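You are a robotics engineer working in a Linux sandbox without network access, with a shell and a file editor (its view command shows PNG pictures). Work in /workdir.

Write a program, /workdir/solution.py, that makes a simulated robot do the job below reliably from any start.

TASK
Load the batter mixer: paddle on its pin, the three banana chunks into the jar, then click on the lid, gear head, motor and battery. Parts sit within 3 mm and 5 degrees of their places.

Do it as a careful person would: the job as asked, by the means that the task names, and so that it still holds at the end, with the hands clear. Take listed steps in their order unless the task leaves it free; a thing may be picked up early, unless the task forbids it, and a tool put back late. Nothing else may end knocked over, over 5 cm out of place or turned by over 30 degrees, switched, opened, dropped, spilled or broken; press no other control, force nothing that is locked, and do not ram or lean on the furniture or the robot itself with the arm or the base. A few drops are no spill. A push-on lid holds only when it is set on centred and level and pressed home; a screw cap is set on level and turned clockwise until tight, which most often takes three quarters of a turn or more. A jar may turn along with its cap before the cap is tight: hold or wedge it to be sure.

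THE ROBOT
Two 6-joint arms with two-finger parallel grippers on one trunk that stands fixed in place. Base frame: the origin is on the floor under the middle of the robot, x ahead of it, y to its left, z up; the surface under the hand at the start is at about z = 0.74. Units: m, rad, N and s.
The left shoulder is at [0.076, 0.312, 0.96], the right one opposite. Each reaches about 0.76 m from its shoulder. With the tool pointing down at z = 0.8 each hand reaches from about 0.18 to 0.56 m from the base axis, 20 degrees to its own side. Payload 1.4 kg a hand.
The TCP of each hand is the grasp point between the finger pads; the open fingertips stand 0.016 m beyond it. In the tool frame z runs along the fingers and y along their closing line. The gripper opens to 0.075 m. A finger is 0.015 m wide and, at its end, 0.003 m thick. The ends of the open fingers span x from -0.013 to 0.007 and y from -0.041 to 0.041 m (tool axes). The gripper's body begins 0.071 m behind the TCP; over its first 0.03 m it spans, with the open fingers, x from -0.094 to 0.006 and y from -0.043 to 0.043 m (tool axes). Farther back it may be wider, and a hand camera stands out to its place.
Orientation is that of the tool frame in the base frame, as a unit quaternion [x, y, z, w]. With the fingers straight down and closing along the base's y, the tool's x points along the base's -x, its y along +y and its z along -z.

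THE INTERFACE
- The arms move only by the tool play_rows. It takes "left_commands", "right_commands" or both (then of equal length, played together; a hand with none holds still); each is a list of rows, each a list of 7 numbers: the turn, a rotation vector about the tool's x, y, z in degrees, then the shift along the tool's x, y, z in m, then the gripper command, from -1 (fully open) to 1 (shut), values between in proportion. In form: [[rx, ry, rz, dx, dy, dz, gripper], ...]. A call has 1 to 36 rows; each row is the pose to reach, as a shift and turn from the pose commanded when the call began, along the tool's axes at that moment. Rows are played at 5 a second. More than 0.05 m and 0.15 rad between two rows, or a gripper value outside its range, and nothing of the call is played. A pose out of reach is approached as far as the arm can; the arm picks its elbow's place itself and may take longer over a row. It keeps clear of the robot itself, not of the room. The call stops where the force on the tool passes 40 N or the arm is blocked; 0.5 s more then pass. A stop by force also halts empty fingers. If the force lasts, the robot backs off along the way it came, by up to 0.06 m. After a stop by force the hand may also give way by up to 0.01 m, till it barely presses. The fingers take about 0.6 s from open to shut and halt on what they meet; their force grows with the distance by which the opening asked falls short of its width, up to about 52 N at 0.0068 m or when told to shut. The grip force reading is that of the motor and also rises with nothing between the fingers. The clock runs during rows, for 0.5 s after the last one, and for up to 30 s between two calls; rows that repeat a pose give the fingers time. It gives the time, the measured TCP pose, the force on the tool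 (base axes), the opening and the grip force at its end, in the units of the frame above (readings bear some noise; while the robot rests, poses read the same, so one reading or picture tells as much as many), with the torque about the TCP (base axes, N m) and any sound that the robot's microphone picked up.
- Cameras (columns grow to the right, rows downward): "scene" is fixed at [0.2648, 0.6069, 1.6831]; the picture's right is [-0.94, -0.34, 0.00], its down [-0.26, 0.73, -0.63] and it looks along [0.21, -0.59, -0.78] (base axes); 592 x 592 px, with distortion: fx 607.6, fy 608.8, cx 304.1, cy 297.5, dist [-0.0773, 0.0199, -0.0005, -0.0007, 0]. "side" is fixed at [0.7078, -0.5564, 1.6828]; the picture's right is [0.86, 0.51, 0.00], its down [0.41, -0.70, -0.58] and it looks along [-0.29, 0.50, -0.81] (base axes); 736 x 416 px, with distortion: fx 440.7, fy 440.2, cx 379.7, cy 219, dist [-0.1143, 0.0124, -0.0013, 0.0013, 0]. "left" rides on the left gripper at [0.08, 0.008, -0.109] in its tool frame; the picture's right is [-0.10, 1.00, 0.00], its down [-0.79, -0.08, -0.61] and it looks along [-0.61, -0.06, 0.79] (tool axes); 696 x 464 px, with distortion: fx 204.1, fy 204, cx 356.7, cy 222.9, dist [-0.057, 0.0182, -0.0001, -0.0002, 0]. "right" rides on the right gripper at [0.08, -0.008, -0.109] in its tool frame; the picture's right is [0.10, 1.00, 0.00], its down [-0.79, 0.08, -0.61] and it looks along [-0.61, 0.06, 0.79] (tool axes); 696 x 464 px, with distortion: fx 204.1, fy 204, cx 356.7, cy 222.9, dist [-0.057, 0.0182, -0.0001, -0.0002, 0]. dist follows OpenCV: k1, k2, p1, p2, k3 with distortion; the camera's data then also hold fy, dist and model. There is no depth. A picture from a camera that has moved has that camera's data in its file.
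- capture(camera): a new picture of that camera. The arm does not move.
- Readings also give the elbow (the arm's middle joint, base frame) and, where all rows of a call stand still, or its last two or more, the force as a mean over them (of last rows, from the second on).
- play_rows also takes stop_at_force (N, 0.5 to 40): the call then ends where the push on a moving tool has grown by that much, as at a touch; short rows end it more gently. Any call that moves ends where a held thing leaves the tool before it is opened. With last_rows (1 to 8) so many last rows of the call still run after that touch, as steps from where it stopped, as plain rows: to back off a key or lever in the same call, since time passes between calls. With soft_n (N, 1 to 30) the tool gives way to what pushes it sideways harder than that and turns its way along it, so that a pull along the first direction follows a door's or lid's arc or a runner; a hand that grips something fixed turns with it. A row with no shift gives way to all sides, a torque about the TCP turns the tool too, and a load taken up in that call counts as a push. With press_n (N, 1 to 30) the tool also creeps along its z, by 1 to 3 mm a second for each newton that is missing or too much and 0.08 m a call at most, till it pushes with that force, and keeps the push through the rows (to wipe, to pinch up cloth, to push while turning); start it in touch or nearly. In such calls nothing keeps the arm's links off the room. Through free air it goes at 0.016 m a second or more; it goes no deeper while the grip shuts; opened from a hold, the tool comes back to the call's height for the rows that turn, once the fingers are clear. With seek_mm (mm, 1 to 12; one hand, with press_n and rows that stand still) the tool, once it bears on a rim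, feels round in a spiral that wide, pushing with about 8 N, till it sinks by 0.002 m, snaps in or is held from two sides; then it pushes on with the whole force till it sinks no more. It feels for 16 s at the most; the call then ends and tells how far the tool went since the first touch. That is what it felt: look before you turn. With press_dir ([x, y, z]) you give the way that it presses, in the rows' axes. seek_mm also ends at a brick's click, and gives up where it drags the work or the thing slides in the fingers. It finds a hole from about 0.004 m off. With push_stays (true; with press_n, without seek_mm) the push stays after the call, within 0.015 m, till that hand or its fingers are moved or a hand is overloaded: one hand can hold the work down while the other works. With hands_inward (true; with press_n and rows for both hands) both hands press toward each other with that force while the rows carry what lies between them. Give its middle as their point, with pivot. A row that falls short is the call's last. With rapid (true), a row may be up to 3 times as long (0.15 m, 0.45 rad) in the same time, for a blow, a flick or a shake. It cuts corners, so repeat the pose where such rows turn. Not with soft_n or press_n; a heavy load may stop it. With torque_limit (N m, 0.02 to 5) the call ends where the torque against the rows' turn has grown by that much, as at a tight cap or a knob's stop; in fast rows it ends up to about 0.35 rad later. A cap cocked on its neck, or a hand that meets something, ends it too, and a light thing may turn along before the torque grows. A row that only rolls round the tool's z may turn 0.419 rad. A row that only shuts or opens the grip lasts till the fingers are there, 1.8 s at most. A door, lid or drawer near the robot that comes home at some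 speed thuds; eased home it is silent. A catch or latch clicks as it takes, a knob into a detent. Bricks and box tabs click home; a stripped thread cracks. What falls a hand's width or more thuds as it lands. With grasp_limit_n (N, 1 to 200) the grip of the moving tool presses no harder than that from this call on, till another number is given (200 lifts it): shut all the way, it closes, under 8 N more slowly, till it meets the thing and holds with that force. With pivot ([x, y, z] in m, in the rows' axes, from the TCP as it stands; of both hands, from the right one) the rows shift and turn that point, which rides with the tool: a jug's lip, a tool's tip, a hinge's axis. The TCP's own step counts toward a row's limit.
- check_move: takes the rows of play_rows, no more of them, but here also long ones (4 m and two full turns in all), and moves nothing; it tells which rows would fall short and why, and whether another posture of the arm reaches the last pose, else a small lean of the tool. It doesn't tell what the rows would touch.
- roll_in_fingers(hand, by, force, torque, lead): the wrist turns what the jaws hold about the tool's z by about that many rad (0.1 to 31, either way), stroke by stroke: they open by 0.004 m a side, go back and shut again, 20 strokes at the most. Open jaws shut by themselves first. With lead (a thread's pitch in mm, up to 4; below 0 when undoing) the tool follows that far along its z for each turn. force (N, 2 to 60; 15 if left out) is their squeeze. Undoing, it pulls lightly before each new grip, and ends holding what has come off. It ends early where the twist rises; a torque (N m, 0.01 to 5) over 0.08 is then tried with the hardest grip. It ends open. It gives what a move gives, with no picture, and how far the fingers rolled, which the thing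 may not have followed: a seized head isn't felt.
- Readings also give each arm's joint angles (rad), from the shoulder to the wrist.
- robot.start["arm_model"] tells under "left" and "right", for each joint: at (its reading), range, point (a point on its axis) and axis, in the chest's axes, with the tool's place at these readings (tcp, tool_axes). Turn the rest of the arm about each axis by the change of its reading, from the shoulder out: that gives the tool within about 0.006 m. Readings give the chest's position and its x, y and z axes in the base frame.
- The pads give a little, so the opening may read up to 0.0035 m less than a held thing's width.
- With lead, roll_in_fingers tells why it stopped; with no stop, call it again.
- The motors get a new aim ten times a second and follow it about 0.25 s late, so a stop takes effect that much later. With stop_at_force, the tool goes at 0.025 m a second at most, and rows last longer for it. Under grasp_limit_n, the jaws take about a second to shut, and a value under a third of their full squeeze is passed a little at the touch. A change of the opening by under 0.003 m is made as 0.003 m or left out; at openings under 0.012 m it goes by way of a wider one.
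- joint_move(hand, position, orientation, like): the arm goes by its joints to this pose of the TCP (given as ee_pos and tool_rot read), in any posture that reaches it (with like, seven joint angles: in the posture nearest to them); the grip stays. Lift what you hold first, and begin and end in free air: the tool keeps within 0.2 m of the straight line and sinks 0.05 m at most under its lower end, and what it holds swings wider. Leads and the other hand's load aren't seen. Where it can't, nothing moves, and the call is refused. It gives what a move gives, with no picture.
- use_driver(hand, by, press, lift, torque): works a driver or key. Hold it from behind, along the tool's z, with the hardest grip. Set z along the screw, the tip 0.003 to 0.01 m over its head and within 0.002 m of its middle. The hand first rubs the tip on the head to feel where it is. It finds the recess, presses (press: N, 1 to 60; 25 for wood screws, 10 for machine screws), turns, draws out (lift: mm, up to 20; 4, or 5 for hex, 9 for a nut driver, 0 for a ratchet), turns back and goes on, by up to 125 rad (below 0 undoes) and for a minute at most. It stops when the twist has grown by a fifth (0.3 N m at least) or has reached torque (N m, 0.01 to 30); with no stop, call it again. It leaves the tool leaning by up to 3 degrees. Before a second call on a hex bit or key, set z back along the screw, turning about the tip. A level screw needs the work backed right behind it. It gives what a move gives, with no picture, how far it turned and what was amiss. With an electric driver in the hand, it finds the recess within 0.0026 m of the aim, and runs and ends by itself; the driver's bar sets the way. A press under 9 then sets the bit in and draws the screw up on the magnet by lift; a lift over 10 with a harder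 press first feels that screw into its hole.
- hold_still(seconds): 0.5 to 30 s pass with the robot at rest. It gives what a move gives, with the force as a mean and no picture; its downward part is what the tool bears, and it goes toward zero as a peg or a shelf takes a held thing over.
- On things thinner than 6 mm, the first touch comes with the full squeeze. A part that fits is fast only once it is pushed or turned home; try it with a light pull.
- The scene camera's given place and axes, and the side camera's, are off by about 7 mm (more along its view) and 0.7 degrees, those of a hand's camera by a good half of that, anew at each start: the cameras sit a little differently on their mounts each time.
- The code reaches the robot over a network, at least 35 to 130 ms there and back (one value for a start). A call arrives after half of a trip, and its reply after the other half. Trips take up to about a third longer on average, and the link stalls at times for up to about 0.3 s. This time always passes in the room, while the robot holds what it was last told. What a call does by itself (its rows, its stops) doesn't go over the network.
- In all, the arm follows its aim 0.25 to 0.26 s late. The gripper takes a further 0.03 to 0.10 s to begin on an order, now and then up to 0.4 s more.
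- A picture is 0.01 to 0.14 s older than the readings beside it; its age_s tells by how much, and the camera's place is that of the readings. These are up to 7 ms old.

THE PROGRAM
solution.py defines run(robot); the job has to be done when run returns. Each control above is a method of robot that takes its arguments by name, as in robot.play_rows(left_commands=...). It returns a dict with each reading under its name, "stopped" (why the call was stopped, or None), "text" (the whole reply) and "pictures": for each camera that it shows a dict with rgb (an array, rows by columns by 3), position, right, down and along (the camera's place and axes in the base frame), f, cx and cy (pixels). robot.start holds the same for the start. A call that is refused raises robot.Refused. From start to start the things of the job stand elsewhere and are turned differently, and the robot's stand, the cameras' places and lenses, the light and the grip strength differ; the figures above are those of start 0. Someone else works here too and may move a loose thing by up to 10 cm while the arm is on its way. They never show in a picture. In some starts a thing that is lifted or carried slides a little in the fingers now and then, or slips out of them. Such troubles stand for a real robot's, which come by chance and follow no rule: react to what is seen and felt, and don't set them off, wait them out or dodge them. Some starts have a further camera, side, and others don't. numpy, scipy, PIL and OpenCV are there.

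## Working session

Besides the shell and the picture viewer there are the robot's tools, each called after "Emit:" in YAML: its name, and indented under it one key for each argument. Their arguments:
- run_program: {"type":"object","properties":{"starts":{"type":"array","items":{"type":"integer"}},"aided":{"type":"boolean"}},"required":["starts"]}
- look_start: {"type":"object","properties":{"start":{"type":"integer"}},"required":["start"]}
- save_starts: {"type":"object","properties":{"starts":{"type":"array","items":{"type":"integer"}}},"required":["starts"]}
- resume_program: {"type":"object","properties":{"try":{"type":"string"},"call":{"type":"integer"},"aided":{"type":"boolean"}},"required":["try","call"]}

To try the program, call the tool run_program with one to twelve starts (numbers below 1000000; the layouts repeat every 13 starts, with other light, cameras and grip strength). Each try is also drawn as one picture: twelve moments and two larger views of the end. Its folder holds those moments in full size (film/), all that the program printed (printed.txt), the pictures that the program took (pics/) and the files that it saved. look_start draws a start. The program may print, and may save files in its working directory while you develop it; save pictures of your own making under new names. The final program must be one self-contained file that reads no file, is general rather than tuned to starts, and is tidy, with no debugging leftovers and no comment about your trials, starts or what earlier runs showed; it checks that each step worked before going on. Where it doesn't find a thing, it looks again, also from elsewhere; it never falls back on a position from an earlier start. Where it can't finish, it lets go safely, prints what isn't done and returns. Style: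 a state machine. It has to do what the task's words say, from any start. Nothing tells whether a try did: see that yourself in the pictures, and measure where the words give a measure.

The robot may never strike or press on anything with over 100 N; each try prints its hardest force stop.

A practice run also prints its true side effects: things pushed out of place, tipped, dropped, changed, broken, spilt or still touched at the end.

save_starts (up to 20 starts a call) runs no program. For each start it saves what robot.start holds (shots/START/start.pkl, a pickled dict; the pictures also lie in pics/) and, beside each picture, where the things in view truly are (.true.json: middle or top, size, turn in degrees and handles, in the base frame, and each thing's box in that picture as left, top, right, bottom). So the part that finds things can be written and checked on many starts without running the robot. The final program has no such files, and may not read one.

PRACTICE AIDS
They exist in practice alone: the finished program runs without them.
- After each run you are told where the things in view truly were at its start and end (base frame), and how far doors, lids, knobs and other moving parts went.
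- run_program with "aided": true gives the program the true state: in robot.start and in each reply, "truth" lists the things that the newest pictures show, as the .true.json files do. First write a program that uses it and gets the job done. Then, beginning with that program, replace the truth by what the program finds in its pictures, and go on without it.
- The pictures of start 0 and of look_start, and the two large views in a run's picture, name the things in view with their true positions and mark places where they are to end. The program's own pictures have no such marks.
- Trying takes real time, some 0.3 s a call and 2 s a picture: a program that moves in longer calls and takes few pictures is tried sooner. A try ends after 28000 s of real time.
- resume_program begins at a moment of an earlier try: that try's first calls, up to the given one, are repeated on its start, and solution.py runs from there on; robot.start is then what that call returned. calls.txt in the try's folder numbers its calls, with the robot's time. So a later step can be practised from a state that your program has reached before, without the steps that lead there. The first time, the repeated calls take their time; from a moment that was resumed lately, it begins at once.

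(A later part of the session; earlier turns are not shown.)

Emit:
run_program:
  starts: [7000,7014,7028,7042,7056,7070,7084,7098,7112,7126,7140,7154]

```text
start 7000: the program ran to its end; ended at 704 s after 458 calls; force stops 0; side effects: none; picture: runs/049_start7000/film.png
truly, at the start (base frame, m): mixer jar middle [0.528, 0.062, 0.804], turned -162.0 degrees; mixing paddle middle [0.54, 0.25, 0.8], turned -15.0 degrees; banana chunk middle [0.54, 0.406, 0.772], turned -90.0 degrees; banana chunk middle [0.535, 0.347, 0.772], turned -40.0 degrees; banana chunk middle [0.589, 0.372, 0.772], turned 10.0 degrees; splash lid middle [0.571, -0.191, 0.771], turned -69.0 degrees; gear head middle [0.495, -0.346, 0.776], turned -90.0 degrees; motor unit middle [0.665, 0.045, 0.777], turned 9.0 degrees; battery pack middle [0.571, -0.351, 0.772], turned -1.0 degrees; banana saucer middle [0.555, 0.375, 0.76], turned -90.0 degrees; mixer board middle [0.57, 0.05, 0.762], turned -90.0 degrees
truly, at the end (base frame, m): mixer jar middle [0.516, 0.025, 0.804], turned -162.0 degrees; mixing paddle middle [0.516, 0.025, 0.827], turned -64.0 degrees; banana chunk middle [0.543, 0.012, 0.798], turned -173.0 degrees; banana chunk middle [0.52, 0.056, 0.798], turned -49.0 degrees; banana chunk middle [0.487, 0.031, 0.793], turned -23.0 degrees; splash lid middle [0.516, 0.025, 0.864], turned -40.0 degrees; gear head middle [0.516, 0.025, 0.888], turned -39.0 degrees; motor unit middle [0.516, 0.025, 0.942], turned 174.0 degrees; battery pack middle [0.516, 0.025, 0.994], turned 40.0 degrees; banana saucer middle [0.555, 0.375, 0.76], turned -90.0 degrees; mixer board middle [0.57, 0.05, 0.762], turned -90.0 degrees
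Setback: the right arm stopped in row 2 (right hand): the held thing left the tool; the commanded pose is now the measured one
Setback: the right arm stopped in row 16 (right hand): the held thing left the tool; the commanded pose is now the measured one
The mixer is loaded and put together.

start 7014: the program ran to its end; ended at 567 s after 418 calls; force stops 0; side effects: none; picture: runs/049_start7014/film.png
truly, at the start (base frame, m): mixer jar middle [0.546, 0.055, 0.804], turned 118.0 degrees; mixing paddle middle [0.48, 0.26, 0.8], turned -12.0 degrees; banana chunk middle [0.473, 0.415, 0.772], turned -87.0 degrees; banana chunk middle [0.471, 0.356, 0.772], turned -37.0 degrees; banana chunk middle [0.524, 0.384, 0.772], turned 13.0 degrees; splash lid middle [0.477, -0.225, 0.771], turned -87.0 degrees; gear head middle [0.494, -0.353, 0.776], turned -44.0 degrees; motor unit middle [0.589, -0.079, 0.777], turned 133.0 degrees; battery pack middle [0.611, -0.174, 0.772], turned -55.0 degrees; mixer board middle [0.519, 0.061, 0.762], turned -87.0 degrees; banana saucer middle [0.489, 0.385, 0.76], turned -87.0 degrees
truly, at the end (base frame, m): mixer jar middle [0.546, 0.055, 0.804], turned 118.0 degrees; mixing paddle middle [0.546, 0.056, 0.827], turned -87.0 degrees; banana chunk middle [0.523, 0.05, 0.793], turned -35.0 degrees; banana chunk middle [0.566, 0.034, 0.793], turned -76.0 degrees; banana chunk middle [0.565, 0.068, 0.793], turned 41.0 degrees; splash lid middle [0.546, 0.055, 0.864], turned -67.0 degrees; gear head middle [0.546, 0.055, 0.888], turned -2.0 degrees; motor unit middle [0.546, 0.055, 0.942], turned 168.0 degrees; battery pack middle [0.546, 0.056, 0.994], turned -29.0 degrees; banana saucer middle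 [0.49, 0.385, 0.76], turned -87.0 degrees; mixer board middle [0.519, 0.061, 0.762], turned -87.0 degrees
The mixer is loaded and put together.

start 7028: the program ran to its end; ended at 528 s after 398 calls; force stops 0; side effects: none; picture: runs/049_start7028/film.png
truly, at the start (base frame, m): mixer jar middle [0.497, -0.138, 0.804], turned 178.0 degrees; mixing paddle middle [0.49, 0.1, 0.8], turned -15.0 degrees; banana chunk middle [0.49, 0.256, 0.772], turned -90.0 degrees; banana chunk middle [0.485, 0.197, 0.772], turned -40.0 degrees; banana chunk middle [0.539, 0.222, 0.772], turned 10.0 degrees; splash lid middle [0.465, -0.384, 0.771], turned -90.0 degrees; gear head middle [0.435, -0.548, 0.77], turned -140.0 degrees; motor unit middle [0.621, -0.1, 0.777], turned 78.0 degrees; battery pack middle [0.637, -0.389, 0.772], turned -40.0 degrees; banana saucer middle [0.505, 0.225, 0.76], turned -90.0 degrees
truly, at the end (base frame, m): mixer jar middle [0.498, -0.138, 0.804], turned 178.0 degrees; mixing paddle middle [0.498, -0.137, 0.827], turned -31.0 degrees; banana chunk middle [0.469, -0.14, 0.799], turned -97.0 degrees; banana chunk middle [0.526, -0.127, 0.793], turned -40.0 degrees; banana chunk middle [0.486, -0.164, 0.794], turned -124.0 degrees; splash lid middle [0.498, -0.138, 0.864], turned -57.0 degrees; gear head middle [0.498, -0.138, 0.888], turned -56.0 degrees; motor unit middle [0.498, -0.138, 0.942], turned 178.0 degrees; battery pack middle [0.498, -0.138, 0.994], turned -8.0 degrees; banana saucer middle [0.505, 0.225, 0.76], turned -90.0 degrees; mixer board middle [0.52, -0.1, 0.762], turned -90.0 degrees
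The mixer is loaded and put together.

start 7042: the program ran to its end; ended at 619 s after 440 calls; force stops 0; side effects: none; picture: runs/049_start7042/film.png
truly, at the start (base frame, m): mixer jar middle [0.506, -0.036, 0.804], turned -117.0 degrees; mixing paddle middle [0.485, 0.147, 0.8], turned -16.0 degrees; banana chunk middle [0.489, 0.303, 0.772], turned -91.0 degrees; banana chunk middle [0.483, 0.245, 0.772], turned -41.0 degrees; banana chunk middle [0.537, 0.268, 0.772], turned 9.0 degrees; splash lid middle [0.448, -0.336, 0.771], turned -91.0 degrees; gear head middle [0.607, -0.423, 0.776], turned -174.0 degrees; motor unit middle [0.502, -0.162, 0.777], turned -155.0 degrees; battery pack middle [0.565, -0.313, 0.772], turned -133.0 degrees; mixer board middle [0.51, -0.053, 0.762], turned -91.0 degrees; banana saucer middle [0.503, 0.272, 0.76], turned -91.0 degrees
truly, at the end (base frame, m): mixer jar middle [0.506, -0.036, 0.804], turned -117.0 degrees; mixing paddle middle [0.506, -0.036, 0.827], turned -41.0 degrees; banana chunk middle [0.484, -0.014, 0.802], turned -120.0 degrees; banana chunk middle [0.53, -0.027, 0.794], turned 173.0 degrees; banana chunk middle [0.493, -0.057, 0.794], turned -106.0 degrees; splash lid middle [0.506, -0.036, 0.864], turned -60.0 degrees; gear head middle [0.506, -0.036, 0.888], turned -133.0 degrees; motor unit middle [0.506, -0.036, 0.942], turned 8.0 degrees; battery pack middle [0.506, -0.036, 0.994], turned -127.0 degrees; banana saucer middle [0.504, 0.272, 0.76], turned -91.0 degrees; mixer board middle [0.51, -0.053, 0.762], turned -91.0 degrees
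Setback: the right arm stopped in row 6 (right hand): the held thing left the tool; the commanded pose is now the measured one
The mixer is loaded and put together.

start 7056: the program ran to its end; ended at 540 s after 402 calls; force stops 0; side effects: none; picture: runs/049_start7056/film.png
truly, at the start (base frame, m): mixer jar middle [0.557, 0.056, 0.804], turned 25.0 degrees; mixing paddle middle [0.532, 0.197, 0.8], turned -17.0 degrees; banana chunk middle [0.537, 0.353, 0.772], turned -92.0 degrees; banana chunk middle [0.53, 0.294, 0.772], turned -42.0 degrees; banana chunk middle [0.585, 0.317, 0.772], turned 8.0 degrees; splash lid middle [0.507, -0.304, 0.771], turned 26.0 degrees; gear head middle [0.65, -0.362, 0.776], turned -29.0 degrees; motor unit middle [0.531, -0.16, 0.777], turned -166.0 degrees; battery pack middle [0.527, -0.473, 0.763], turned -54.0 degrees; mixer board middle [0.554, -0.004, 0.762], turned -92.0 degrees; banana saucer middle [0.551, 0.321, 0.76], turned -92.0 degrees
truly, at the end (base frame, m): mixer jar middle [0.559, 0.056, 0.804], turned 25.0 degrees; mixing paddle middle [0.559, 0.057, 0.827], turned -34.0 degrees; banana chunk middle [0.527, 0.055, 0.798], turned -135.0 degrees; banana chunk middle [0.579, 0.07, 0.794], turned 145.0 degrees; banana chunk middle [0.553, 0.084, 0.794], turned -122.0 degrees; splash lid middle [0.559, 0.056, 0.864], turned 56.0 degrees; gear head middle [0.559, 0.056, 0.888], turned 1.0 degrees; motor unit middle [0.559, 0.056, 0.942], turned 137.0 degrees; battery pack middle [0.559, 0.056, 0.994], turned -166.0 degrees; banana saucer middle [0.551, 0.321, 0.76], turned -92.0 degrees; mixer board middle [0.554, -0.004, 0.762], turned -92.0 degrees
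The mixer is loaded and put together.

start 7070: the program ran to its end; ended at 629 s after 470 calls; force stops 0; side effects: none; picture: runs/049_start7070/film.png
truly, at the start (base frame, m): mixer jar middle [0.582, -0.118, 0.804], turned -120.0 degrees; mixing paddle middle [0.484, 0.118, 0.8], turned -12.0 degrees; banana chunk middle [0.477, 0.274, 0.772], turned -87.0 degrees; banana chunk middle [0.474, 0.215, 0.772], turned -37.0 degrees; banana chunk middle [0.527, 0.243, 0.772], turned 13.0 degrees; splash lid middle [0.473, -0.284, 0.771], turned 92.0 degrees; gear head middle [0.578, -0.389, 0.776], turned -176.0 degrees; motor unit middle [0.574, -0.259, 0.777], turned -141.0 degrees; battery pack middle [0.467, -0.404, 0.772], turned 94.0 degrees; banana saucer middle [0.493, 0.244, 0.76], turned -87.0 degrees
truly, at the end (base frame, m): mixer jar middle [0.583, -0.118, 0.804], turned -120.0 degrees; mixing paddle middle [0.583, -0.119, 0.827], turned -40.0 degrees; banana chunk middle [0.614, -0.121, 0.798], turned -131.0 degrees; banana chunk middle [0.564, -0.104, 0.802], turned -75.0 degrees; banana chunk middle [0.588, -0.15, 0.797], turned -29.0 degrees; splash lid middle [0.583, -0.118, 0.864], turned 118.0 degrees; gear head middle [0.583, -0.118, 0.888], turned -134.0 degrees; motor unit middle [0.583, -0.118, 0.942], turned 125.0 degrees; battery pack middle [0.583, -0.118, 0.994], turned 127.0 degrees; banana saucer middle [0.493, 0.244, 0.76], turned -87.0 degrees; mixer board middle [0.523, -0.08, 0.762], turned -87.0 degrees
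Setback: the fingers missed the banana chunk
The mixer is loaded and put together.

start 7084: the program ran to its end; ended at 626 s after 482 calls; force stops 0; side effects: none; picture: runs/049_start7084/film.png
truly, at the start (base frame, m): mixer jar middle [0.54, 0.091, 0.804], turned -46.0 degrees; mixing paddle middle [0.484, 0.254, 0.8], turned -16.0 degrees; banana chunk middle [0.486, 0.41, 0.772], turned -91.0 degrees; banana chunk middle [0.48, 0.351, 0.772], turned -41.0 degrees; banana chunk middle [0.534, 0.376, 0.772], turned 9.0 degrees; splash lid middle [0.431, -0.26, 0.771], turned -171.0 degrees; gear head middle [0.567, -0.223, 0.776], turned -138.0 degrees; motor unit middle [0.597, -0.125, 0.777], turned -47.0 degrees; battery pack middle [0.539, -0.365, 0.772], turned -174.0 degrees; mixer board middle [0.511, 0.054, 0.762], turned -91.0 degrees; banana saucer middle [0.5, 0.379, 0.76], turned -91.0 degrees
truly, at the end (base frame, m): mixer jar middle [0.539, 0.092, 0.804], turned -46.0 degrees; mixing paddle middle [0.539, 0.092, 0.827], turned -37.0 degrees; banana chunk middle [0.566, 0.097, 0.798], turned -123.0 degrees; banana chunk middle [0.512, 0.086, 0.794], turned -41.0 degrees; banana chunk middle [0.537, 0.066, 0.794], turned -38.0 degrees; splash lid middle [0.539, 0.092, 0.864], turned -138.0 degrees; gear head middle [0.539, 0.092, 0.888], turned -108.0 degrees; motor unit middle [0.539, 0.092, 0.942], turned -145.0 degrees; battery pack middle [0.539, 0.092, 0.994], turned -151.0 degrees; banana saucer middle [0.501, 0.379, 0.76], turned -91.0 degrees; mixer board middle [0.511, 0.054, 0.762], turned -91.0 degrees
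The mixer is loaded and put together.

start 7098: the program ran to its end; ended at 597 s after 441 calls; force stops 0; side effects: none; picture: runs/049_start7098/film.png
truly, at the start (base frame, m): mixer jar middle [0.564, 0.035, 0.804], turned 48.0 degrees; mixing paddle middle [0.529, 0.207, 0.8], turned -15.0 degrees; banana chunk middle [0.528, 0.363, 0.772], turned -90.0 degrees; banana chunk middle [0.524, 0.304, 0.772], turned -40.0 degrees; banana chunk middle [0.578, 0.33, 0.772], turned 10.0 degrees; splash lid middle [0.508, -0.277, 0.771], turned -90.0 degrees; gear head middle [0.497, -0.394, 0.776], turned -120.0 degrees; motor unit middle [0.679, -0.1, 0.777], turned 9.0 degrees; battery pack middle [0.504, -0.121, 0.772], turned -42.0 degrees; banana saucer middle [0.544, 0.332, 0.76], turned -90.0 degrees
truly, at the end (base frame, m): mixer jar middle [0.564, 0.035, 0.804], turned 48.0 degrees; mixing paddle middle [0.565, 0.035, 0.827], turned 22.0 degrees; banana chunk middle [0.54, 0.05, 0.794], turned 178.0 degrees; banana chunk middle [0.581, 0.011, 0.793], turned -68.0 degrees; banana chunk middle [0.591, 0.044, 0.802], turned 10.0 degrees; splash lid middle [0.564, 0.035, 0.864], turned -57.0 degrees; gear head middle [0.564, 0.035, 0.888], turned -94.0 degrees; motor unit middle [0.564, 0.035, 0.942], turned -170.0 degrees; battery pack middle [0.564, 0.035, 0.994], turned -30.0 degrees; banana saucer middle [0.544, 0.332, 0.76], turned -90.0 degrees; mixer board middle [0.561, 0.008, 0.762], turned -90.0 degrees
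Setback: the right arm stopped in row 6 (right hand): the held thing left the tool; the commanded pose is now the measured one
The mixer is loaded and put together.

start 7112: the program ran to its end; ended at 664 s after 498 calls; force stops 0; side effects: none; picture: runs/049_start7112/film.png
truly, at the start (base frame, m): mixer jar middle [0.54, 0.006, 0.804], turned 0.0 degrees; mixing paddle middle [0.492, 0.187, 0.8], turned -16.0 degrees; banana chunk middle [0.494, 0.343, 0.772], turned -91.0 degrees; banana chunk middle [0.488, 0.285, 0.772], turned -41.0 degrees; banana chunk middle [0.543, 0.309, 0.772], turned 9.0 degrees; splash lid middle [0.46, -0.296, 0.771], turned -91.0 degrees; gear head middle [0.49, -0.434, 0.776], turned 25.0 degrees; motor unit middle [0.592, -0.184, 0.777], turned 142.0 degrees; battery pack middle [0.591, -0.367, 0.772], turned 159.0 degrees; banana saucer middle [0.509, 0.312, 0.76], turned -91.0 degrees
truly, at the end (base frame, m): mixer jar middle [0.541, 0.006, 0.804], turned 0.0 degrees; mixing paddle middle [0.541, 0.007, 0.827], turned -23.0 degrees; banana chunk middle [0.558, -0.019, 0.798], turned -115.0 degrees; banana chunk middle [0.533, 0.039, 0.793], turned -66.0 degrees; banana chunk middle [0.52, -0.016, 0.794], turned -123.0 degrees; splash lid middle [0.541, 0.006, 0.864], turned -60.0 degrees; gear head middle [0.541, 0.006, 0.888], turned 78.0 degrees; motor unit middle [0.541, 0.006, 0.942], turned -9.0 degrees; battery pack middle [0.541, 0.006, 0.994], turned -160.0 degrees; banana saucer middle [0.509, 0.312, 0.76], turned -91.0 degrees; mixer board middle [0.519, -0.013, 0.762], turned -91.0 degrees
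The mixer is loaded and put together.

start 7126: the program ran to its end; ended at 578 s after 429 calls; force stops 0; side effects: none; picture: runs/049_start7126/film.png
truly, at the start (base frame, m): mixer jar middle [0.567, -0.097, 0.804], turned 83.0 degrees; mixing paddle middle [0.494, 0.166, 0.8], turned -14.0 degrees; banana chunk middle [0.491, 0.322, 0.772], turned -89.0 degrees; banana chunk middle [0.487, 0.263, 0.772], turned -39.0 degrees; banana chunk middle [0.541, 0.289, 0.772], turned 11.0 degrees; splash lid middle [0.591, -0.313, 0.771], turned -175.0 degrees; gear head middle [0.448, -0.267, 0.776], turned 14.0 degrees; motor unit middle [0.574, 0.101, 0.777], turned 130.0 degrees; battery pack middle [0.57, -0.439, 0.772], turned -109.0 degrees; banana saucer middle [0.507, 0.292, 0.76], turned -89.0 degrees; mixer board middle [0.528, -0.033, 0.762], turned -89.0 degrees
truly, at the end (base frame, m): mixer jar middle [0.567, -0.097, 0.804], turned 83.0 degrees; mixing paddle middle [0.567, -0.097, 0.827], turned -41.0 degrees; banana chunk middle [0.541, -0.106, 0.794], turned 153.0 degrees; banana chunk middle [0.57, -0.127, 0.797], turned -74.0 degrees; banana chunk middle [0.595, -0.098, 0.794], turned 46.0 degrees; splash lid middle [0.567, -0.097, 0.864], turned -153.0 degrees; gear head middle [0.567, -0.097, 0.888], turned 34.0 degrees; motor unit middle [0.567, -0.097, 0.942], turned -152.0 degrees; battery pack middle [0.567, -0.097, 0.994], turned -69.0 degrees; banana saucer middle [0.507, 0.292, 0.76], turned -89.0 degrees; mixer board middle [0.529, -0.033, 0.762], turned -89.0 degrees
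Setback: the banana chunk is not between the fingers
The mixer is loaded and put together.

start 7140: the program ran to its end; ended at 497 s after 383 calls; force stops 0; side effects: none; picture: runs/049_start7140/film.png
truly, at the start (base frame, m): mixer jar middle [0.505, 0.12, 0.804], turned -42.0 degrees; mixing paddle middle [0.486, 0.298, 0.8], turned -14.0 degrees; banana chunk middle [0.484, 0.454, 0.772], turned -89.0 degrees; banana chunk middle [0.48, 0.395, 0.772], turned -39.0 degrees; banana chunk middle [0.533, 0.421, 0.772], turned 11.0 degrees; splash lid middle [0.467, -0.186, 0.771], turned -89.0 degrees; gear head middle [0.586, -0.147, 0.776], turned 66.0 degrees; motor unit middle [0.532, -0.067, 0.777], turned -89.0 degrees; battery pack middle [0.581, -0.345, 0.767], turned 107.0 degrees; banana saucer middle [0.499, 0.423, 0.76], turned -89.0 degrees
truly, at the end (base frame, m): mixer jar middle [0.506, 0.12, 0.804], turned -42.0 degrees; mixing paddle middle [0.507, 0.12, 0.827], turned -59.0 degrees; banana chunk middle [0.532, 0.128, 0.794], turned 168.0 degrees; banana chunk middle [0.479, 0.131, 0.798], turned -100.0 degrees; banana chunk middle [0.495, 0.097, 0.794], turned 93.0 degrees; splash lid middle [0.506, 0.12, 0.864], turned -50.0 degrees; gear head middle [0.506, 0.12, 0.888], turned 67.0 degrees; motor unit middle [0.506, 0.12, 0.942], turned -138.0 degrees; battery pack middle [0.506, 0.12, 0.994], turned -166.0 degrees; banana saucer middle [0.499, 0.424, 0.76], turned -89.0 degrees; mixer board middle [0.519, 0.099, 0.762], turned -89.0 degrees
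The mixer is loaded and put together.

start 7154: the program ran to its end; ended at 546 s after 403 calls; force stops 0; side effects: none; picture: runs/049_start7154/film.png
truly, at the start (base frame, m): mixer jar middle [0.566, -0.007, 0.804], turned -28.0 degrees; mixing paddle middle [0.487, 0.202, 0.8], turned -15.0 degrees; banana chunk middle [0.487, 0.358, 0.772], turned -90.0 degrees; banana chunk middle [0.482, 0.299, 0.772], turned -40.0 degrees; banana chunk middle [0.536, 0.324, 0.772], turned 10.0 degrees; splash lid middle [0.446, -0.173, 0.771], turned -13.0 degrees; gear head middle [0.443, -0.394, 0.776], turned -90.0 degrees; motor unit middle [0.623, -0.178, 0.777], turned 139.0 degrees; battery pack middle [0.61, -0.37, 0.772], turned -1.0 degrees; mixer board middle [0.518, 0.002, 0.762], turned -90.0 degrees; banana saucer middle [0.502, 0.327, 0.76], turned -90.0 degrees
truly, at the end (base frame, m): mixer jar middle [0.564, -0.007, 0.804], turned -29.0 degrees; mixing paddle middle [0.565, -0.006, 0.827], turned 20.0 degrees; banana chunk middle [0.585, -0.021, 0.794], turned -48.0 degrees; banana chunk middle [0.536, 0.004, 0.793], turned -47.0 degrees; banana chunk middle [0.557, -0.032, 0.794], turned -138.0 degrees; splash lid middle [0.564, -0.007, 0.864], turned 16.0 degrees; gear head middle [0.564, -0.007, 0.888], turned -51.0 degrees; motor unit middle [0.564, -0.007, 0.942], turned 144.0 degrees; battery pack middle [0.564, -0.006, 0.994], turned 41.0 degrees; banana saucer middle [0.502, 0.327, 0.76], turned -90.0 degrees; mixer board middle [0.518, 0.002, 0.762], turned -90.0 degrees
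The mixer is loaded and put together.
```

View /workdir/runs/049_start7000/film.png

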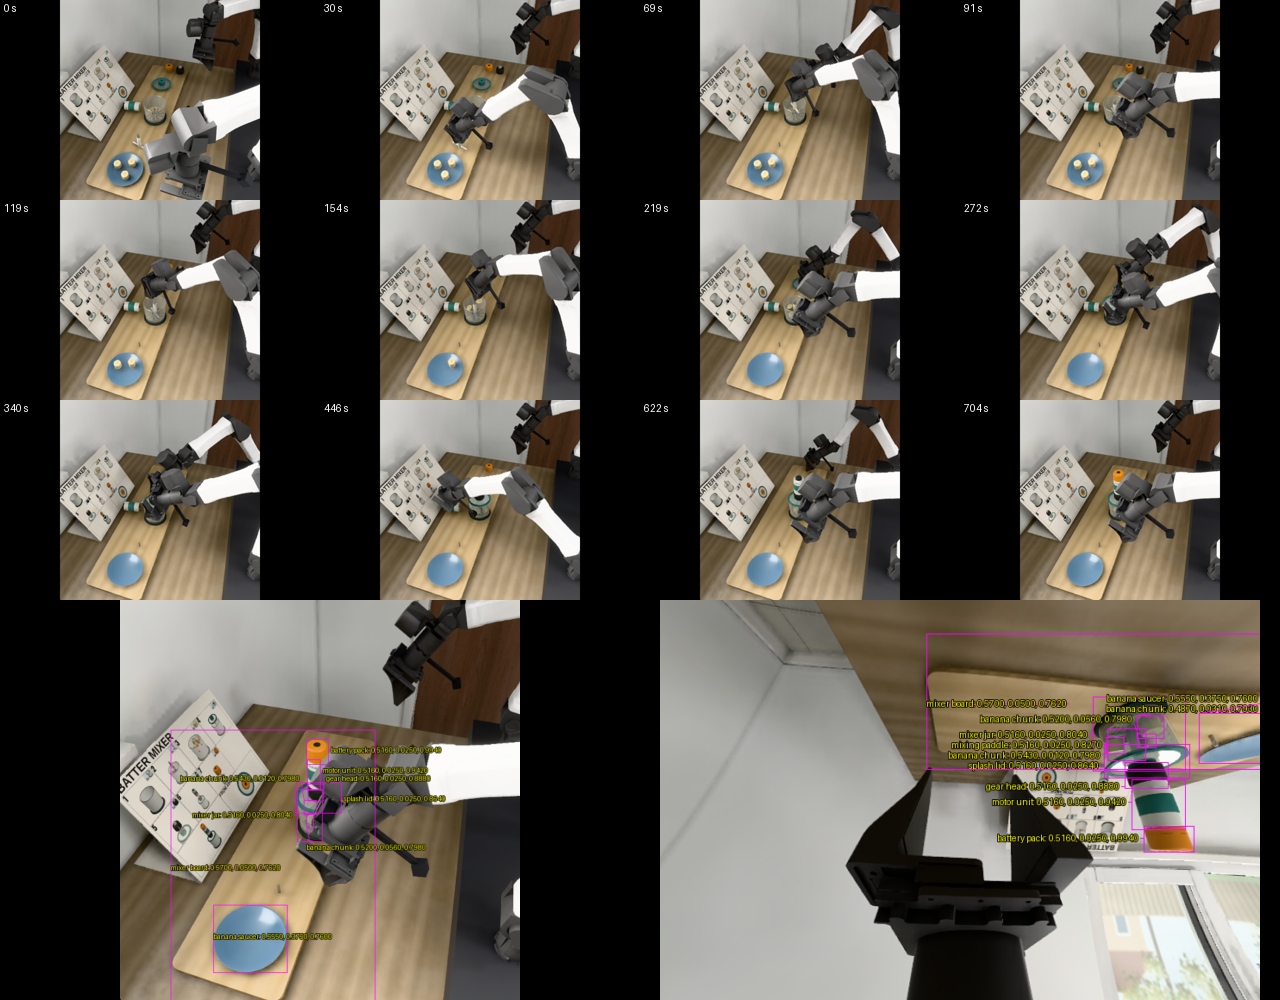

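```bash
cd /workdir; ls runs/049_start7000 runs/049_start7000/film | head -40; cmp solution.py /tmp/final_c.py && echo same; sed -n 1,30p solution.py; grep -n "open(\|pickle\|truth\|import \|print(" solution.py; grep -n "#" solution.py | grep -v "# ---" | head; python3 -m pyflakes solution.py 2>&1 | head
```

```text
runs/049_start7000:
calls.txt
film
film.png
pics
printed.txt
solution.py

runs/049_start7000/film:
00_0s.png
01_30s.png
02_69s.png
03_91s.png
04_119s.png
05_154s.png
06_219s.png
07_272s.png
08_340s.png
09_446s.png
10_622s.png
11_704s.png
same
"""Load the batter mixer: paddle on its pin, three banana chunks into the jar, then lid, gear head, motor and battery.

The hand cameras find each thing by fitting its shape to their pictures. A state machine (Job) takes the things up one
by one, measures them against the jar, sets them in and presses them till they click, and looks again after a setback.
"""

import itertools
import re
from collections import namedtuple

import cv2
import numpy as np
from scipy.ndimage import gaussian_filter1d, maximum_filter1d
from scipy.spatial import ConvexHull
from scipy.spatial.transform import Rotation

MM = 0.001
DEG = np.pi / 180
UP = np.array([0.0, 0.0, 1.0])


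# ---------------------------------------------------------------- geometry

def unit(v):
    v = np.asarray(v, float)
    return v / np.maximum(np.linalg.norm(v, axis=-1, keepdims=True), 1e-12)


def turn(vector):
    return cv2.Rodrigues(np.asarray(vector, float))[0]
7:import itertools
8:import re
9:from collections import namedtuple
11:import cv2
12:import numpy as np
13:from scipy.ndimage import gaussian_filter1d, maximum_filter1d
14:from scipy.spatial import ConvexHull
15:from scipy.spatial.transform import Rotation
1723:                print(f"Setback: {setback}")
2025:                print("A chunk went down over the jar, and none is to be had outside it.")
2289:        print("The mixer is loaded and put together.")
2292:        print("Not done: " + (", ".join(kind.name for kind in self.steps) or "the last look at the mixer"))
python3.13: No module named pyflakes
```

Emit:
run_program:
  starts: [7168,7182,7196,7210,7224,7238,7252,7266,7280,7294,7308,7322]

```text
start 7168: the program ran to its end; ended at 660 s after 450 calls; force stops 0; side effects: none; picture: runs/050_start7168/film.png
truly, at the start (base frame, m): mixer jar middle [0.52, 0.028, 0.804], turned -35.0 degrees; mixing paddle middle [0.49, 0.2, 0.8], turned -15.0 degrees; banana chunk middle [0.49, 0.356, 0.772], turned -90.0 degrees; banana chunk middle [0.485, 0.297, 0.772], turned -40.0 degrees; banana chunk middle [0.539, 0.322, 0.772], turned 10.0 degrees; splash lid middle [0.531, -0.277, 0.771], turned -79.0 degrees; gear head middle [0.444, -0.447, 0.771], turned -136.0 degrees; motor unit middle [0.614, -0.125, 0.777], turned 159.0 degrees; battery pack middle [0.568, -0.386, 0.772], turned -177.0 degrees; mixer board middle [0.52, 0.0, 0.762], turned -90.0 degrees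; banana saucer middle [0.505, 0.325, 0.76], turned -90.0 degrees
truly, at the end (base frame, m): mixer jar middle [0.521, 0.028, 0.804], turned -35.0 degrees; mixing paddle middle [0.52, 0.028, 0.827], turned -14.0 degrees; banana chunk middle [0.541, 0.006, 0.798], turned -124.0 degrees; banana chunk middle [0.514, 0.055, 0.793], turned -57.0 degrees; banana chunk middle [0.497, 0.011, 0.794], turned 45.0 degrees; splash lid middle [0.521, 0.028, 0.864], turned -40.0 degrees; gear head middle [0.521, 0.028, 0.888], turned -13.0 degrees; motor unit middle [0.521, 0.028, 0.942], turned -72.0 degrees; battery pack middle [0.52, 0.028, 0.994], turned -131.0 degrees; banana saucer middle [0.505, 0.325, 0.76], turned -90.0 degrees; mixer board middle [0.52, 0.0, 0.762], turned -90.0 degrees
Setback: the right arm stopped in row 7 (right hand): the held thing left the tool; the commanded pose is now the measured one
The mixer is loaded and put together.

start 7182: the program ran to its end; ended at 689 s after 472 calls; force stops 0; side effects: none; picture: runs/050_start7182/film.png
truly, at the start (base frame, m): mixer jar middle [0.528, 0.062, 0.804], turned -162.0 degrees; mixing paddle middle [0.54, 0.25, 0.8], turned -15.0 degrees; banana chunk middle [0.54, 0.406, 0.772], turned -90.0 degrees; banana chunk middle [0.535, 0.347, 0.772], turned -40.0 degrees; banana chunk middle [0.589, 0.372, 0.772], turned 10.0 degrees; splash lid middle [0.571, -0.191, 0.771], turned -69.0 degrees; gear head middle [0.495, -0.346, 0.776], turned -90.0 degrees; motor unit middle [0.665, 0.045, 0.777], turned 9.0 degrees; battery pack middle [0.571, -0.351, 0.772], turned -1.0 degrees; banana saucer middle [0.555, 0.375, 0.76], turned -90.0 degrees; mixer board middle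 [0.57, 0.05, 0.762], turned -90.0 degrees
truly, at the end (base frame, m): mixer jar middle [0.502, 0.032, 0.804], turned -162.0 degrees; mixing paddle middle [0.502, 0.033, 0.827], turned -38.0 degrees; banana chunk middle [0.476, 0.052, 0.802], turned -127.0 degrees; banana chunk middle [0.494, 0.009, 0.794], turned -84.0 degrees; banana chunk middle [0.529, 0.037, 0.794], turned -21.0 degrees; splash lid middle [0.502, 0.032, 0.864], turned -36.0 degrees; gear head middle [0.502, 0.032, 0.888], turned -49.0 degrees; motor unit middle [0.502, 0.032, 0.942], turned -113.0 degrees; battery pack middle [0.502, 0.032, 0.994], turned 42.0 degrees; banana saucer middle [0.555, 0.375, 0.76], turned -90.0 degrees; mixer board middle [0.57, 0.05, 0.762], turned -90.0 degrees
Setback: the right arm stopped in row 6 (right hand): the held thing left the tool; the commanded pose is now the measured one
The mixer is loaded and put together.

start 7196: the program ran to its end; ended at 581 s after 389 calls; force stops 0; side effects: none; picture: runs/050_start7196/film.png
truly, at the start (base frame, m): mixer jar middle [0.546, 0.055, 0.804], turned 118.0 degrees; mixing paddle middle [0.48, 0.26, 0.8], turned -12.0 degrees; banana chunk middle [0.473, 0.415, 0.772], turned -87.0 degrees; banana chunk middle [0.471, 0.356, 0.772], turned -37.0 degrees; banana chunk middle [0.524, 0.384, 0.772], turned 13.0 degrees; splash lid middle [0.477, -0.225, 0.771], turned -87.0 degrees; gear head middle [0.494, -0.353, 0.776], turned -44.0 degrees; motor unit middle [0.589, -0.079, 0.777], turned 133.0 degrees; battery pack middle [0.611, -0.174, 0.772], turned -55.0 degrees; mixer board middle [0.519, 0.061, 0.762], turned -87.0 degrees; banana saucer middle [0.489, 0.385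, 0.76], turned -87.0 degrees
truly, at the end (base frame, m): mixer jar middle [0.546, 0.055, 0.804], turned 118.0 degrees; mixing paddle middle [0.546, 0.056, 0.827], turned -28.0 degrees; banana chunk middle [0.559, 0.028, 0.793], turned -156.0 degrees; banana chunk middle [0.55, 0.082, 0.794], turned -63.0 degrees; banana chunk middle [0.517, 0.051, 0.793], turned 3.0 degrees; splash lid middle [0.546, 0.055, 0.864], turned -67.0 degrees; gear head middle [0.546, 0.055, 0.888], turned -3.0 degrees; motor unit middle [0.546, 0.055, 0.942], turned 178.0 degrees; battery pack middle [0.546, 0.055, 0.994], turned -33.0 degrees; banana saucer middle [0.49, 0.385, 0.76], turned -87.0 degrees; mixer board middle [0.519, 0.061, 0.762], turned -87.0 degrees
The mixer is loaded and put together.

start 7210: the program ran to its end; ended at 641 s after 452 calls; force stops 0; side effects: none; picture: runs/050_start7210/film.png
truly, at the start (base frame, m): mixer jar middle [0.497, -0.138, 0.804], turned 178.0 degrees; mixing paddle middle [0.49, 0.1, 0.8], turned -15.0 degrees; banana chunk middle [0.49, 0.256, 0.772], turned -90.0 degrees; banana chunk middle [0.485, 0.197, 0.772], turned -40.0 degrees; banana chunk middle [0.539, 0.222, 0.772], turned 10.0 degrees; splash lid middle [0.465, -0.384, 0.771], turned -90.0 degrees; gear head middle [0.435, -0.548, 0.77], turned -140.0 degrees; motor unit middle [0.621, -0.1, 0.777], turned 78.0 degrees; battery pack middle [0.637, -0.389, 0.772], turned -40.0 degrees; banana saucer middle [0.505, 0.225, 0.76], turned -90.0 degrees
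truly, at the end (base frame, m): mixer jar middle [0.497, -0.138, 0.804], turned 178.0 degrees; mixing paddle middle [0.497, -0.137, 0.827], turned -39.0 degrees; banana chunk middle [0.507, -0.166, 0.798], turned -130.0 degrees; banana chunk middle [0.523, -0.126, 0.794], turned 75.0 degrees; banana chunk middle [0.475, -0.119, 0.802], turned -23.0 degrees; splash lid middle [0.497, -0.138, 0.864], turned -57.0 degrees; gear head middle [0.497, -0.138, 0.888], turned -39.0 degrees; motor unit middle [0.497, -0.138, 0.942], turned 107.0 degrees; battery pack middle [0.497, -0.138, 0.994], turned -6.0 degrees; banana saucer middle [0.505, 0.225, 0.76], turned -90.0 degrees; mixer board middle [0.52, -0.1, 0.762], turned -90.0 degrees
Setback: the banana chunk has left the fingers
The mixer is loaded and put together.

start 7224: the program ran to its end; ended at 542 s after 373 calls; force stops 0; side effects: none; picture: runs/050_start7224/film.png
truly, at the start (base frame, m): mixer jar middle [0.506, -0.036, 0.804], turned -117.0 degrees; mixing paddle middle [0.485, 0.147, 0.8], turned -16.0 degrees; banana chunk middle [0.489, 0.303, 0.772], turned -91.0 degrees; banana chunk middle [0.483, 0.245, 0.772], turned -41.0 degrees; banana chunk middle [0.537, 0.268, 0.772], turned 9.0 degrees; splash lid middle [0.448, -0.336, 0.771], turned -91.0 degrees; gear head middle [0.607, -0.423, 0.776], turned -174.0 degrees; motor unit middle [0.502, -0.162, 0.777], turned -155.0 degrees; battery pack middle [0.565, -0.313, 0.772], turned -133.0 degrees; mixer board middle [0.51, -0.053, 0.762], turned -91.0 degrees; banana saucer middle [0.503, 0.272, 0.76], turned -91.0 degrees
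truly, at the end (base frame, m): mixer jar middle [0.506, -0.036, 0.804], turned -117.0 degrees; mixing paddle middle [0.507, -0.036, 0.827], turned 14.0 degrees; banana chunk middle [0.488, -0.014, 0.793], turned -107.0 degrees; banana chunk middle [0.535, -0.05, 0.797], turned -56.0 degrees; banana chunk middle [0.508, -0.059, 0.794], turned 107.0 degrees; splash lid middle [0.506, -0.036, 0.864], turned -62.0 degrees; gear head middle [0.506, -0.036, 0.888], turned -134.0 degrees; motor unit middle [0.506, -0.036, 0.942], turned 0.0 degrees; battery pack middle [0.506, -0.036, 0.994], turned -104.0 degrees; banana saucer middle [0.503, 0.272, 0.76], turned -91.0 degrees; mixer board middle [0.51, -0.053, 0.762], turned -91.0 degrees
The mixer is loaded and put together.

start 7238: the program ran to its end; ended at 632 s after 481 calls; force stops 0; side effects: none; picture: runs/050_start7238/film.png
truly, at the start (base frame, m): mixer jar middle [0.557, 0.056, 0.804], turned 25.0 degrees; mixing paddle middle [0.532, 0.197, 0.8], turned -17.0 degrees; banana chunk middle [0.537, 0.353, 0.772], turned -92.0 degrees; banana chunk middle [0.53, 0.294, 0.772], turned -42.0 degrees; banana chunk middle [0.585, 0.317, 0.772], turned 8.0 degrees; splash lid middle [0.507, -0.304, 0.771], turned 26.0 degrees; gear head middle [0.65, -0.362, 0.776], turned -29.0 degrees; motor unit middle [0.531, -0.16, 0.777], turned -166.0 degrees; battery pack middle [0.527, -0.473, 0.763], turned -54.0 degrees; banana saucer middle [0.551, 0.321, 0.76], turned -92.0 degrees
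truly, at the end (base frame, m): mixer jar middle [0.558, 0.056, 0.804], turned 25.0 degrees; mixing paddle middle [0.559, 0.057, 0.827], turned -53.0 degrees; banana chunk middle [0.588, 0.062, 0.793], turned -170.0 degrees; banana chunk middle [0.528, 0.065, 0.797], turned -89.0 degrees; banana chunk middle [0.549, 0.03, 0.794], turned 18.0 degrees; splash lid middle [0.558, 0.056, 0.864], turned 66.0 degrees; gear head middle [0.558, 0.056, 0.888], turned 21.0 degrees; motor unit middle [0.558, 0.056, 0.942], turned 138.0 degrees; battery pack middle [0.558, 0.056, 0.994], turned -165.0 degrees; banana saucer middle [0.551, 0.321, 0.76], turned -92.0 degrees; mixer board middle [0.554, -0.004, 0.762], turned -92.0 degrees
Setback: the gear head is not where it was
The mixer is loaded and put together.

start 7252: the program ran to its end; ended at 620 s after 461 calls; force stops 0; side effects: none; picture: runs/050_start7252/film.png
truly, at the start (base frame, m): mixer jar middle [0.582, -0.118, 0.804], turned -120.0 degrees; mixing paddle middle [0.484, 0.118, 0.8], turned -12.0 degrees; banana chunk middle [0.477, 0.274, 0.772], turned -87.0 degrees; banana chunk middle [0.474, 0.215, 0.772], turned -37.0 degrees; banana chunk middle [0.527, 0.243, 0.772], turned 13.0 degrees; splash lid middle [0.473, -0.284, 0.771], turned 92.0 degrees; gear head middle [0.578, -0.389, 0.776], turned -176.0 degrees; motor unit middle [0.574, -0.259, 0.777], turned -141.0 degrees; battery pack middle [0.467, -0.404, 0.772], turned 94.0 degrees; banana saucer middle [0.493, 0.244, 0.76], turned -87.0 degrees
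truly, at the end (base frame, m): mixer jar middle [0.583, -0.118, 0.804], turned -120.0 degrees; mixing paddle middle [0.583, -0.118, 0.827], turned -35.0 degrees; banana chunk middle [0.591, -0.145, 0.794], turned -34.0 degrees; banana chunk middle [0.556, -0.099, 0.802], turned -63.0 degrees; banana chunk middle [0.561, -0.134, 0.793], turned 35.0 degrees; splash lid middle [0.583, -0.118, 0.864], turned 112.0 degrees; gear head middle [0.583, -0.118, 0.888], turned -137.0 degrees; motor unit middle [0.583, -0.118, 0.942], turned 135.0 degrees; battery pack middle [0.584, -0.118, 0.994], turned 135.0 degrees; banana saucer middle [0.493, 0.244, 0.76], turned -87.0 degrees; mixer board middle [0.523, -0.08, 0.762], turned -87.0 degrees
The mixer is loaded and put together.

start 7266: the program ran to its end; ended at 609 s after 451 calls; force stops 0; side effects: none; picture: runs/050_start7266/film.png
truly, at the start (base frame, m): mixer jar middle [0.54, 0.091, 0.804], turned -46.0 degrees; mixing paddle middle [0.484, 0.254, 0.8], turned -16.0 degrees; banana chunk middle [0.486, 0.41, 0.772], turned -91.0 degrees; banana chunk middle [0.48, 0.351, 0.772], turned -41.0 degrees; banana chunk middle [0.534, 0.376, 0.772], turned 9.0 degrees; splash lid middle [0.431, -0.26, 0.771], turned -171.0 degrees; gear head middle [0.567, -0.223, 0.776], turned -138.0 degrees; motor unit middle [0.597, -0.125, 0.777], turned -47.0 degrees; battery pack middle [0.539, -0.365, 0.772], turned -174.0 degrees; mixer board middle [0.511, 0.054, 0.762], turned -91.0 degrees; banana saucer middle [0.5, 0.379, 0.76], turned -91.0 degrees
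truly, at the end (base frame, m): mixer jar middle [0.54, 0.091, 0.804], turned -46.0 degrees; mixing paddle middle [0.54, 0.092, 0.827], turned -72.0 degrees; banana chunk middle [0.562, 0.088, 0.793], turned -139.0 degrees; banana chunk middle [0.514, 0.103, 0.797], turned -96.0 degrees; banana chunk middle [0.522, 0.066, 0.794], turned 55.0 degrees; splash lid middle [0.54, 0.091, 0.864], turned -141.0 degrees; gear head middle [0.54, 0.091, 0.888], turned -109.0 degrees; motor unit middle [0.54, 0.091, 0.942], turned -146.0 degrees; battery pack middle [0.54, 0.092, 0.994], turned -154.0 degrees; banana saucer middle [0.501, 0.379, 0.76], turned -91.0 degrees; mixer board middle [0.511, 0.054, 0.762], turned -91.0 degrees
The mixer is loaded and put together.

start 7280: the program ran to its end; ended at 634 s after 474 calls; force stops 0; side effects: none; picture: runs/050_start7280/film.png
truly, at the start (base frame, m): mixer jar middle [0.564, 0.035, 0.804], turned 48.0 degrees; mixing paddle middle [0.529, 0.207, 0.8], turned -15.0 degrees; banana chunk middle [0.528, 0.363, 0.772], turned -90.0 degrees; banana chunk middle [0.524, 0.304, 0.772], turned -40.0 degrees; banana chunk middle [0.578, 0.33, 0.772], turned 10.0 degrees; splash lid middle [0.508, -0.277, 0.771], turned -90.0 degrees; gear head middle [0.497, -0.394, 0.776], turned -120.0 degrees; motor unit middle [0.679, -0.1, 0.777], turned 9.0 degrees; battery pack middle [0.504, -0.121, 0.772], turned -42.0 degrees; mixer board middle [0.561, 0.007, 0.762], turned -90.0 degrees; banana saucer middle [0.544, 0.332, 0.76], turned -90.0 degrees
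truly, at the end (base frame, m): mixer jar middle [0.564, 0.035, 0.804], turned 48.0 degrees; mixing paddle middle [0.564, 0.035, 0.827], turned -28.0 degrees; banana chunk middle [0.541, 0.045, 0.802], turned -113.0 degrees; banana chunk middle [0.579, 0.005, 0.793], turned -94.0 degrees; banana chunk middle [0.591, 0.047, 0.794], turned -144.0 degrees; splash lid middle [0.564, 0.035, 0.864], turned -60.0 degrees; gear head middle [0.564, 0.035, 0.888], turned -78.0 degrees; motor unit middle [0.564, 0.035, 0.942], turned -155.0 degrees; battery pack middle [0.564, 0.035, 0.994], turned -30.0 degrees; banana saucer middle [0.544, 0.332, 0.76], turned -90.0 degrees; mixer board middle [0.561, 0.007, 0.762], turned -90.0 degrees
The mixer is loaded and put together.

start 7294: the program ran to its end; ended at 573 s after 395 calls; force stops 0; side effects: none; picture: runs/050_start7294/film.png
truly, at the start (base frame, m): mixer jar middle [0.54, 0.006, 0.804], turned 0.0 degrees; mixing paddle middle [0.492, 0.187, 0.8], turned -16.0 degrees; banana chunk middle [0.494, 0.343, 0.772], turned -91.0 degrees; banana chunk middle [0.488, 0.285, 0.772], turned -41.0 degrees; banana chunk middle [0.543, 0.309, 0.772], turned 9.0 degrees; splash lid middle [0.46, -0.296, 0.771], turned -91.0 degrees; gear head middle [0.49, -0.434, 0.776], turned 25.0 degrees; motor unit middle [0.592, -0.184, 0.777], turned 142.0 degrees; battery pack middle [0.591, -0.367, 0.772], turned 159.0 degrees; mixer board middle [0.519, -0.013, 0.762], turned -91.0 degrees; banana saucer middle [0.509, 0.312, 0.76], turned -91.0 degrees
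truly, at the end (base frame, m): mixer jar middle [0.541, 0.006, 0.804], turned 0.0 degrees; mixing paddle middle [0.541, 0.006, 0.827], turned -23.0 degrees; banana chunk middle [0.567, 0.021, 0.793], turned -141.0 degrees; banana chunk middle [0.523, 0.028, 0.799], turned -54.0 degrees; banana chunk middle [0.54, -0.016, 0.794], turned -37.0 degrees; splash lid middle [0.541, 0.006, 0.864], turned -62.0 degrees; gear head middle [0.541, 0.006, 0.888], turned 77.0 degrees; motor unit middle [0.541, 0.006, 0.942], turned -4.0 degrees; battery pack middle [0.541, 0.006, 0.994], turned -158.0 degrees; banana saucer middle [0.509, 0.312, 0.76], turned -91.0 degrees; mixer board middle [0.519, -0.013, 0.762], turned -91.0 degrees
The mixer is loaded and put together.

start 7308: the program ran to its end; ended at 640 s after 454 calls; force stops 0; side effects: none; picture: runs/050_start7308/film.png
truly, at the start (base frame, m): mixer jar middle [0.567, -0.097, 0.804], turned 83.0 degrees; mixing paddle middle [0.494, 0.166, 0.8], turned -14.0 degrees; banana chunk middle [0.491, 0.322, 0.772], turned -89.0 degrees; banana chunk middle [0.487, 0.263, 0.772], turned -39.0 degrees; banana chunk middle [0.541, 0.289, 0.772], turned 11.0 degrees; splash lid middle [0.591, -0.313, 0.771], turned -175.0 degrees; gear head middle [0.448, -0.267, 0.776], turned 14.0 degrees; motor unit middle [0.574, 0.101, 0.777], turned 130.0 degrees; battery pack middle [0.57, -0.439, 0.772], turned -109.0 degrees; banana saucer middle [0.507, 0.292, 0.76], turned -89.0 degrees
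truly, at the end (base frame, m): mixer jar middle [0.567, -0.097, 0.804], turned 83.0 degrees; mixing paddle middle [0.568, -0.097, 0.827], turned -14.0 degrees; banana chunk middle [0.551, -0.075, 0.794], turned -12.0 degrees; banana chunk middle [0.568, -0.123, 0.794], turned -76.0 degrees; banana chunk middle [0.581, -0.074, 0.794], turned -12.0 degrees; splash lid middle [0.567, -0.097, 0.864], turned -154.0 degrees; gear head middle [0.567, -0.097, 0.888], turned -1.0 degrees; motor unit middle [0.567, -0.097, 0.942], turned -149.0 degrees; battery pack middle [0.567, -0.097, 0.994], turned -69.0 degrees; banana saucer middle [0.507, 0.292, 0.76], turned -89.0 degrees; mixer board middle [0.529, -0.033, 0.762], turned -89.0 degrees
Setback: the right arm stopped in row 7 (right hand): the held thing left the tool; the commanded pose is now the measured one
Setback: the right arm stopped in row 7 (right hand): the arm was blocked; the commanded pose is now the measured one
The mixer is loaded and put together.

start 7322: the program ran to its end; ended at 513 s after 352 calls; force stops 0; side effects: none; picture: runs/050_start7322/film.png
truly, at the start (base frame, m): mixer jar middle [0.505, 0.12, 0.804], turned -42.0 degrees; mixing paddle middle [0.486, 0.298, 0.8], turned -14.0 degrees; banana chunk middle [0.484, 0.454, 0.772], turned -89.0 degrees; banana chunk middle [0.48, 0.395, 0.772], turned -39.0 degrees; banana chunk middle [0.533, 0.421, 0.772], turned 11.0 degrees; splash lid middle [0.467, -0.186, 0.771], turned -89.0 degrees; gear head middle [0.586, -0.147, 0.776], turned 66.0 degrees; motor unit middle [0.532, -0.067, 0.777], turned -89.0 degrees; battery pack middle [0.581, -0.345, 0.767], turned 107.0 degrees; mixer board middle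 [0.518, 0.099, 0.762], turned -89.0 degrees; banana saucer middle [0.499, 0.423, 0.76], turned -89.0 degrees
truly, at the end (base frame, m): mixer jar middle [0.506, 0.12, 0.804], turned -42.0 degrees; mixing paddle middle [0.506, 0.12, 0.827], turned -86.0 degrees; banana chunk middle [0.527, 0.104, 0.793], turned -134.0 degrees; banana chunk middle [0.485, 0.142, 0.793], turned -86.0 degrees; banana chunk middle [0.493, 0.093, 0.798], turned -16.0 degrees; splash lid middle [0.506, 0.12, 0.864], turned -51.0 degrees; gear head middle [0.506, 0.12, 0.888], turned 68.0 degrees; motor unit middle [0.506, 0.12, 0.942], turned -129.0 degrees; battery pack middle [0.506, 0.12, 0.994], turned 175.0 degrees; banana saucer middle [0.499, 0.424, 0.76], turned -89.0 degrees; mixer board middle [0.519, 0.099, 0.762], turned -89.0 degrees
The mixer is loaded and put together.
```

```bash
cd /workdir; cmp solution.py /tmp/final_c.py && echo same; cmp solution.py runs/050_start7308/solution.py && echo same_as_run; d=runs/050_start7308; cat $d/printed.txt; ls $d/film; ls $d/pics | grep png | tr '\n' ' '; echo; grep -n "joint_move\|hold_still" $d/calls.txt; grep -c "left the tool\|has left the fingers" runs/049_*/printed.txt runs/050_*/printed.txt | grep -v ":0"
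```

```text
same
same_as_run
Setback: the right arm stopped in row 7 (right hand): the held thing left the tool; the commanded pose is now the measured one
Setback: the right arm stopped in row 7 (right hand): the arm was blocked; the commanded pose is now the measured one
The mixer is loaded and put together.
00_0s.png
01_34s.png
02_63s.png
03_99s.png
04_129s.png
05_162s.png
06_201s.png
07_250s.png
08_313s.png
09_434s.png
10_541s.png
11_640s.png
000_left.png 000_right.png 000_scene.png 000_side.png 006_left.png 007_right.png 011_right.png 016_right.png 022_right.png 025_right.png 028_right.png 029_left.png 035_right.png 036_left.png 041_right.png 042_left.png 051_right.png 052_left.png 055_right.png 056_left.png 060_right.png 061_left.png 065_left.png 066_right.png 070_left.png 075_left.png 078_left.png 097_left.png 100_left.png 101_right.png 111_right.png 115_left.png 123_left.png 136_left.png 140_left.png 141_right.png 148_right.png 151_left.png 158_left.png 167_left.png 169_left.png 170_right.png 180_right.png 186_right.png 188_right.png 192_right.png 194_right.png 195_left.png 201_right.png 202_left.png 206_right.png 207_left.png 214_right.png 215_left.png 220_right.png 221_left.png 228_right.png 229_left.png 237_right.png 238_left.png 241_left.png 242_right.png 246_right.png 248_right.png 255_left.png 256_right.png 259_right.png 265_right.png 267_right.png 270_right.png 272_right.png 273_left.png 289_right.png 290_left.png 299_right.png 300_left.png 305_right.png 306_left.png 311_right.png 312_left.png 320_right.png 321_left.png 324_left.png 325_right.png 329_left.png 343_left.png 351_left.png 354_left.png 356_left.png 368_left.png 372_right.png 376_right.png 381_right.png 384_right.png 387_right.png 388_left.png 394_right.png 395_left.png 398_right.png 399_left.png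 402_right.png 403_left.png 404_right.png 405_left.png 406_right.png 407_left.png 408_right.png 409_left.png 410_right.png 411_left.png 412_right.png 413_left.png 418_right.png 419_left.png 432_right.png 433_left.png 434_left.png 435_right.png 438_right.png 444_right.png 449_right.png 452_right.png 454_right.png 455_left.png 464_right.png 466_left.png 473_right.png 474_left.png 484_right.png 485_left.png 493_right.png 494_left.png 498_left.png 499_right.png 500_right.png 501_left.png 
1:1 0.8 s joint_move
3:3 4.4 s joint_move
77:77 109.7 s joint_move
111:111 158.2 s joint_move
137:137 197.3 s joint_move
155:155 225.3 s joint_move
218:218 308.1 s joint_move
239:239 345.8 s joint_move
382:382 543.6 s joint_move
385:385 548.0 s joint_move
runs/049_start7000/printed.txt:2
runs/049_start7042/printed.txt:1
runs/049_start7098/printed.txt:1
runs/050_start7168/printed.txt:1
runs/050_start7182/printed.txt:1
runs/050_start7210/printed.txt:1
runs/050_start7308/printed.txt:1
```

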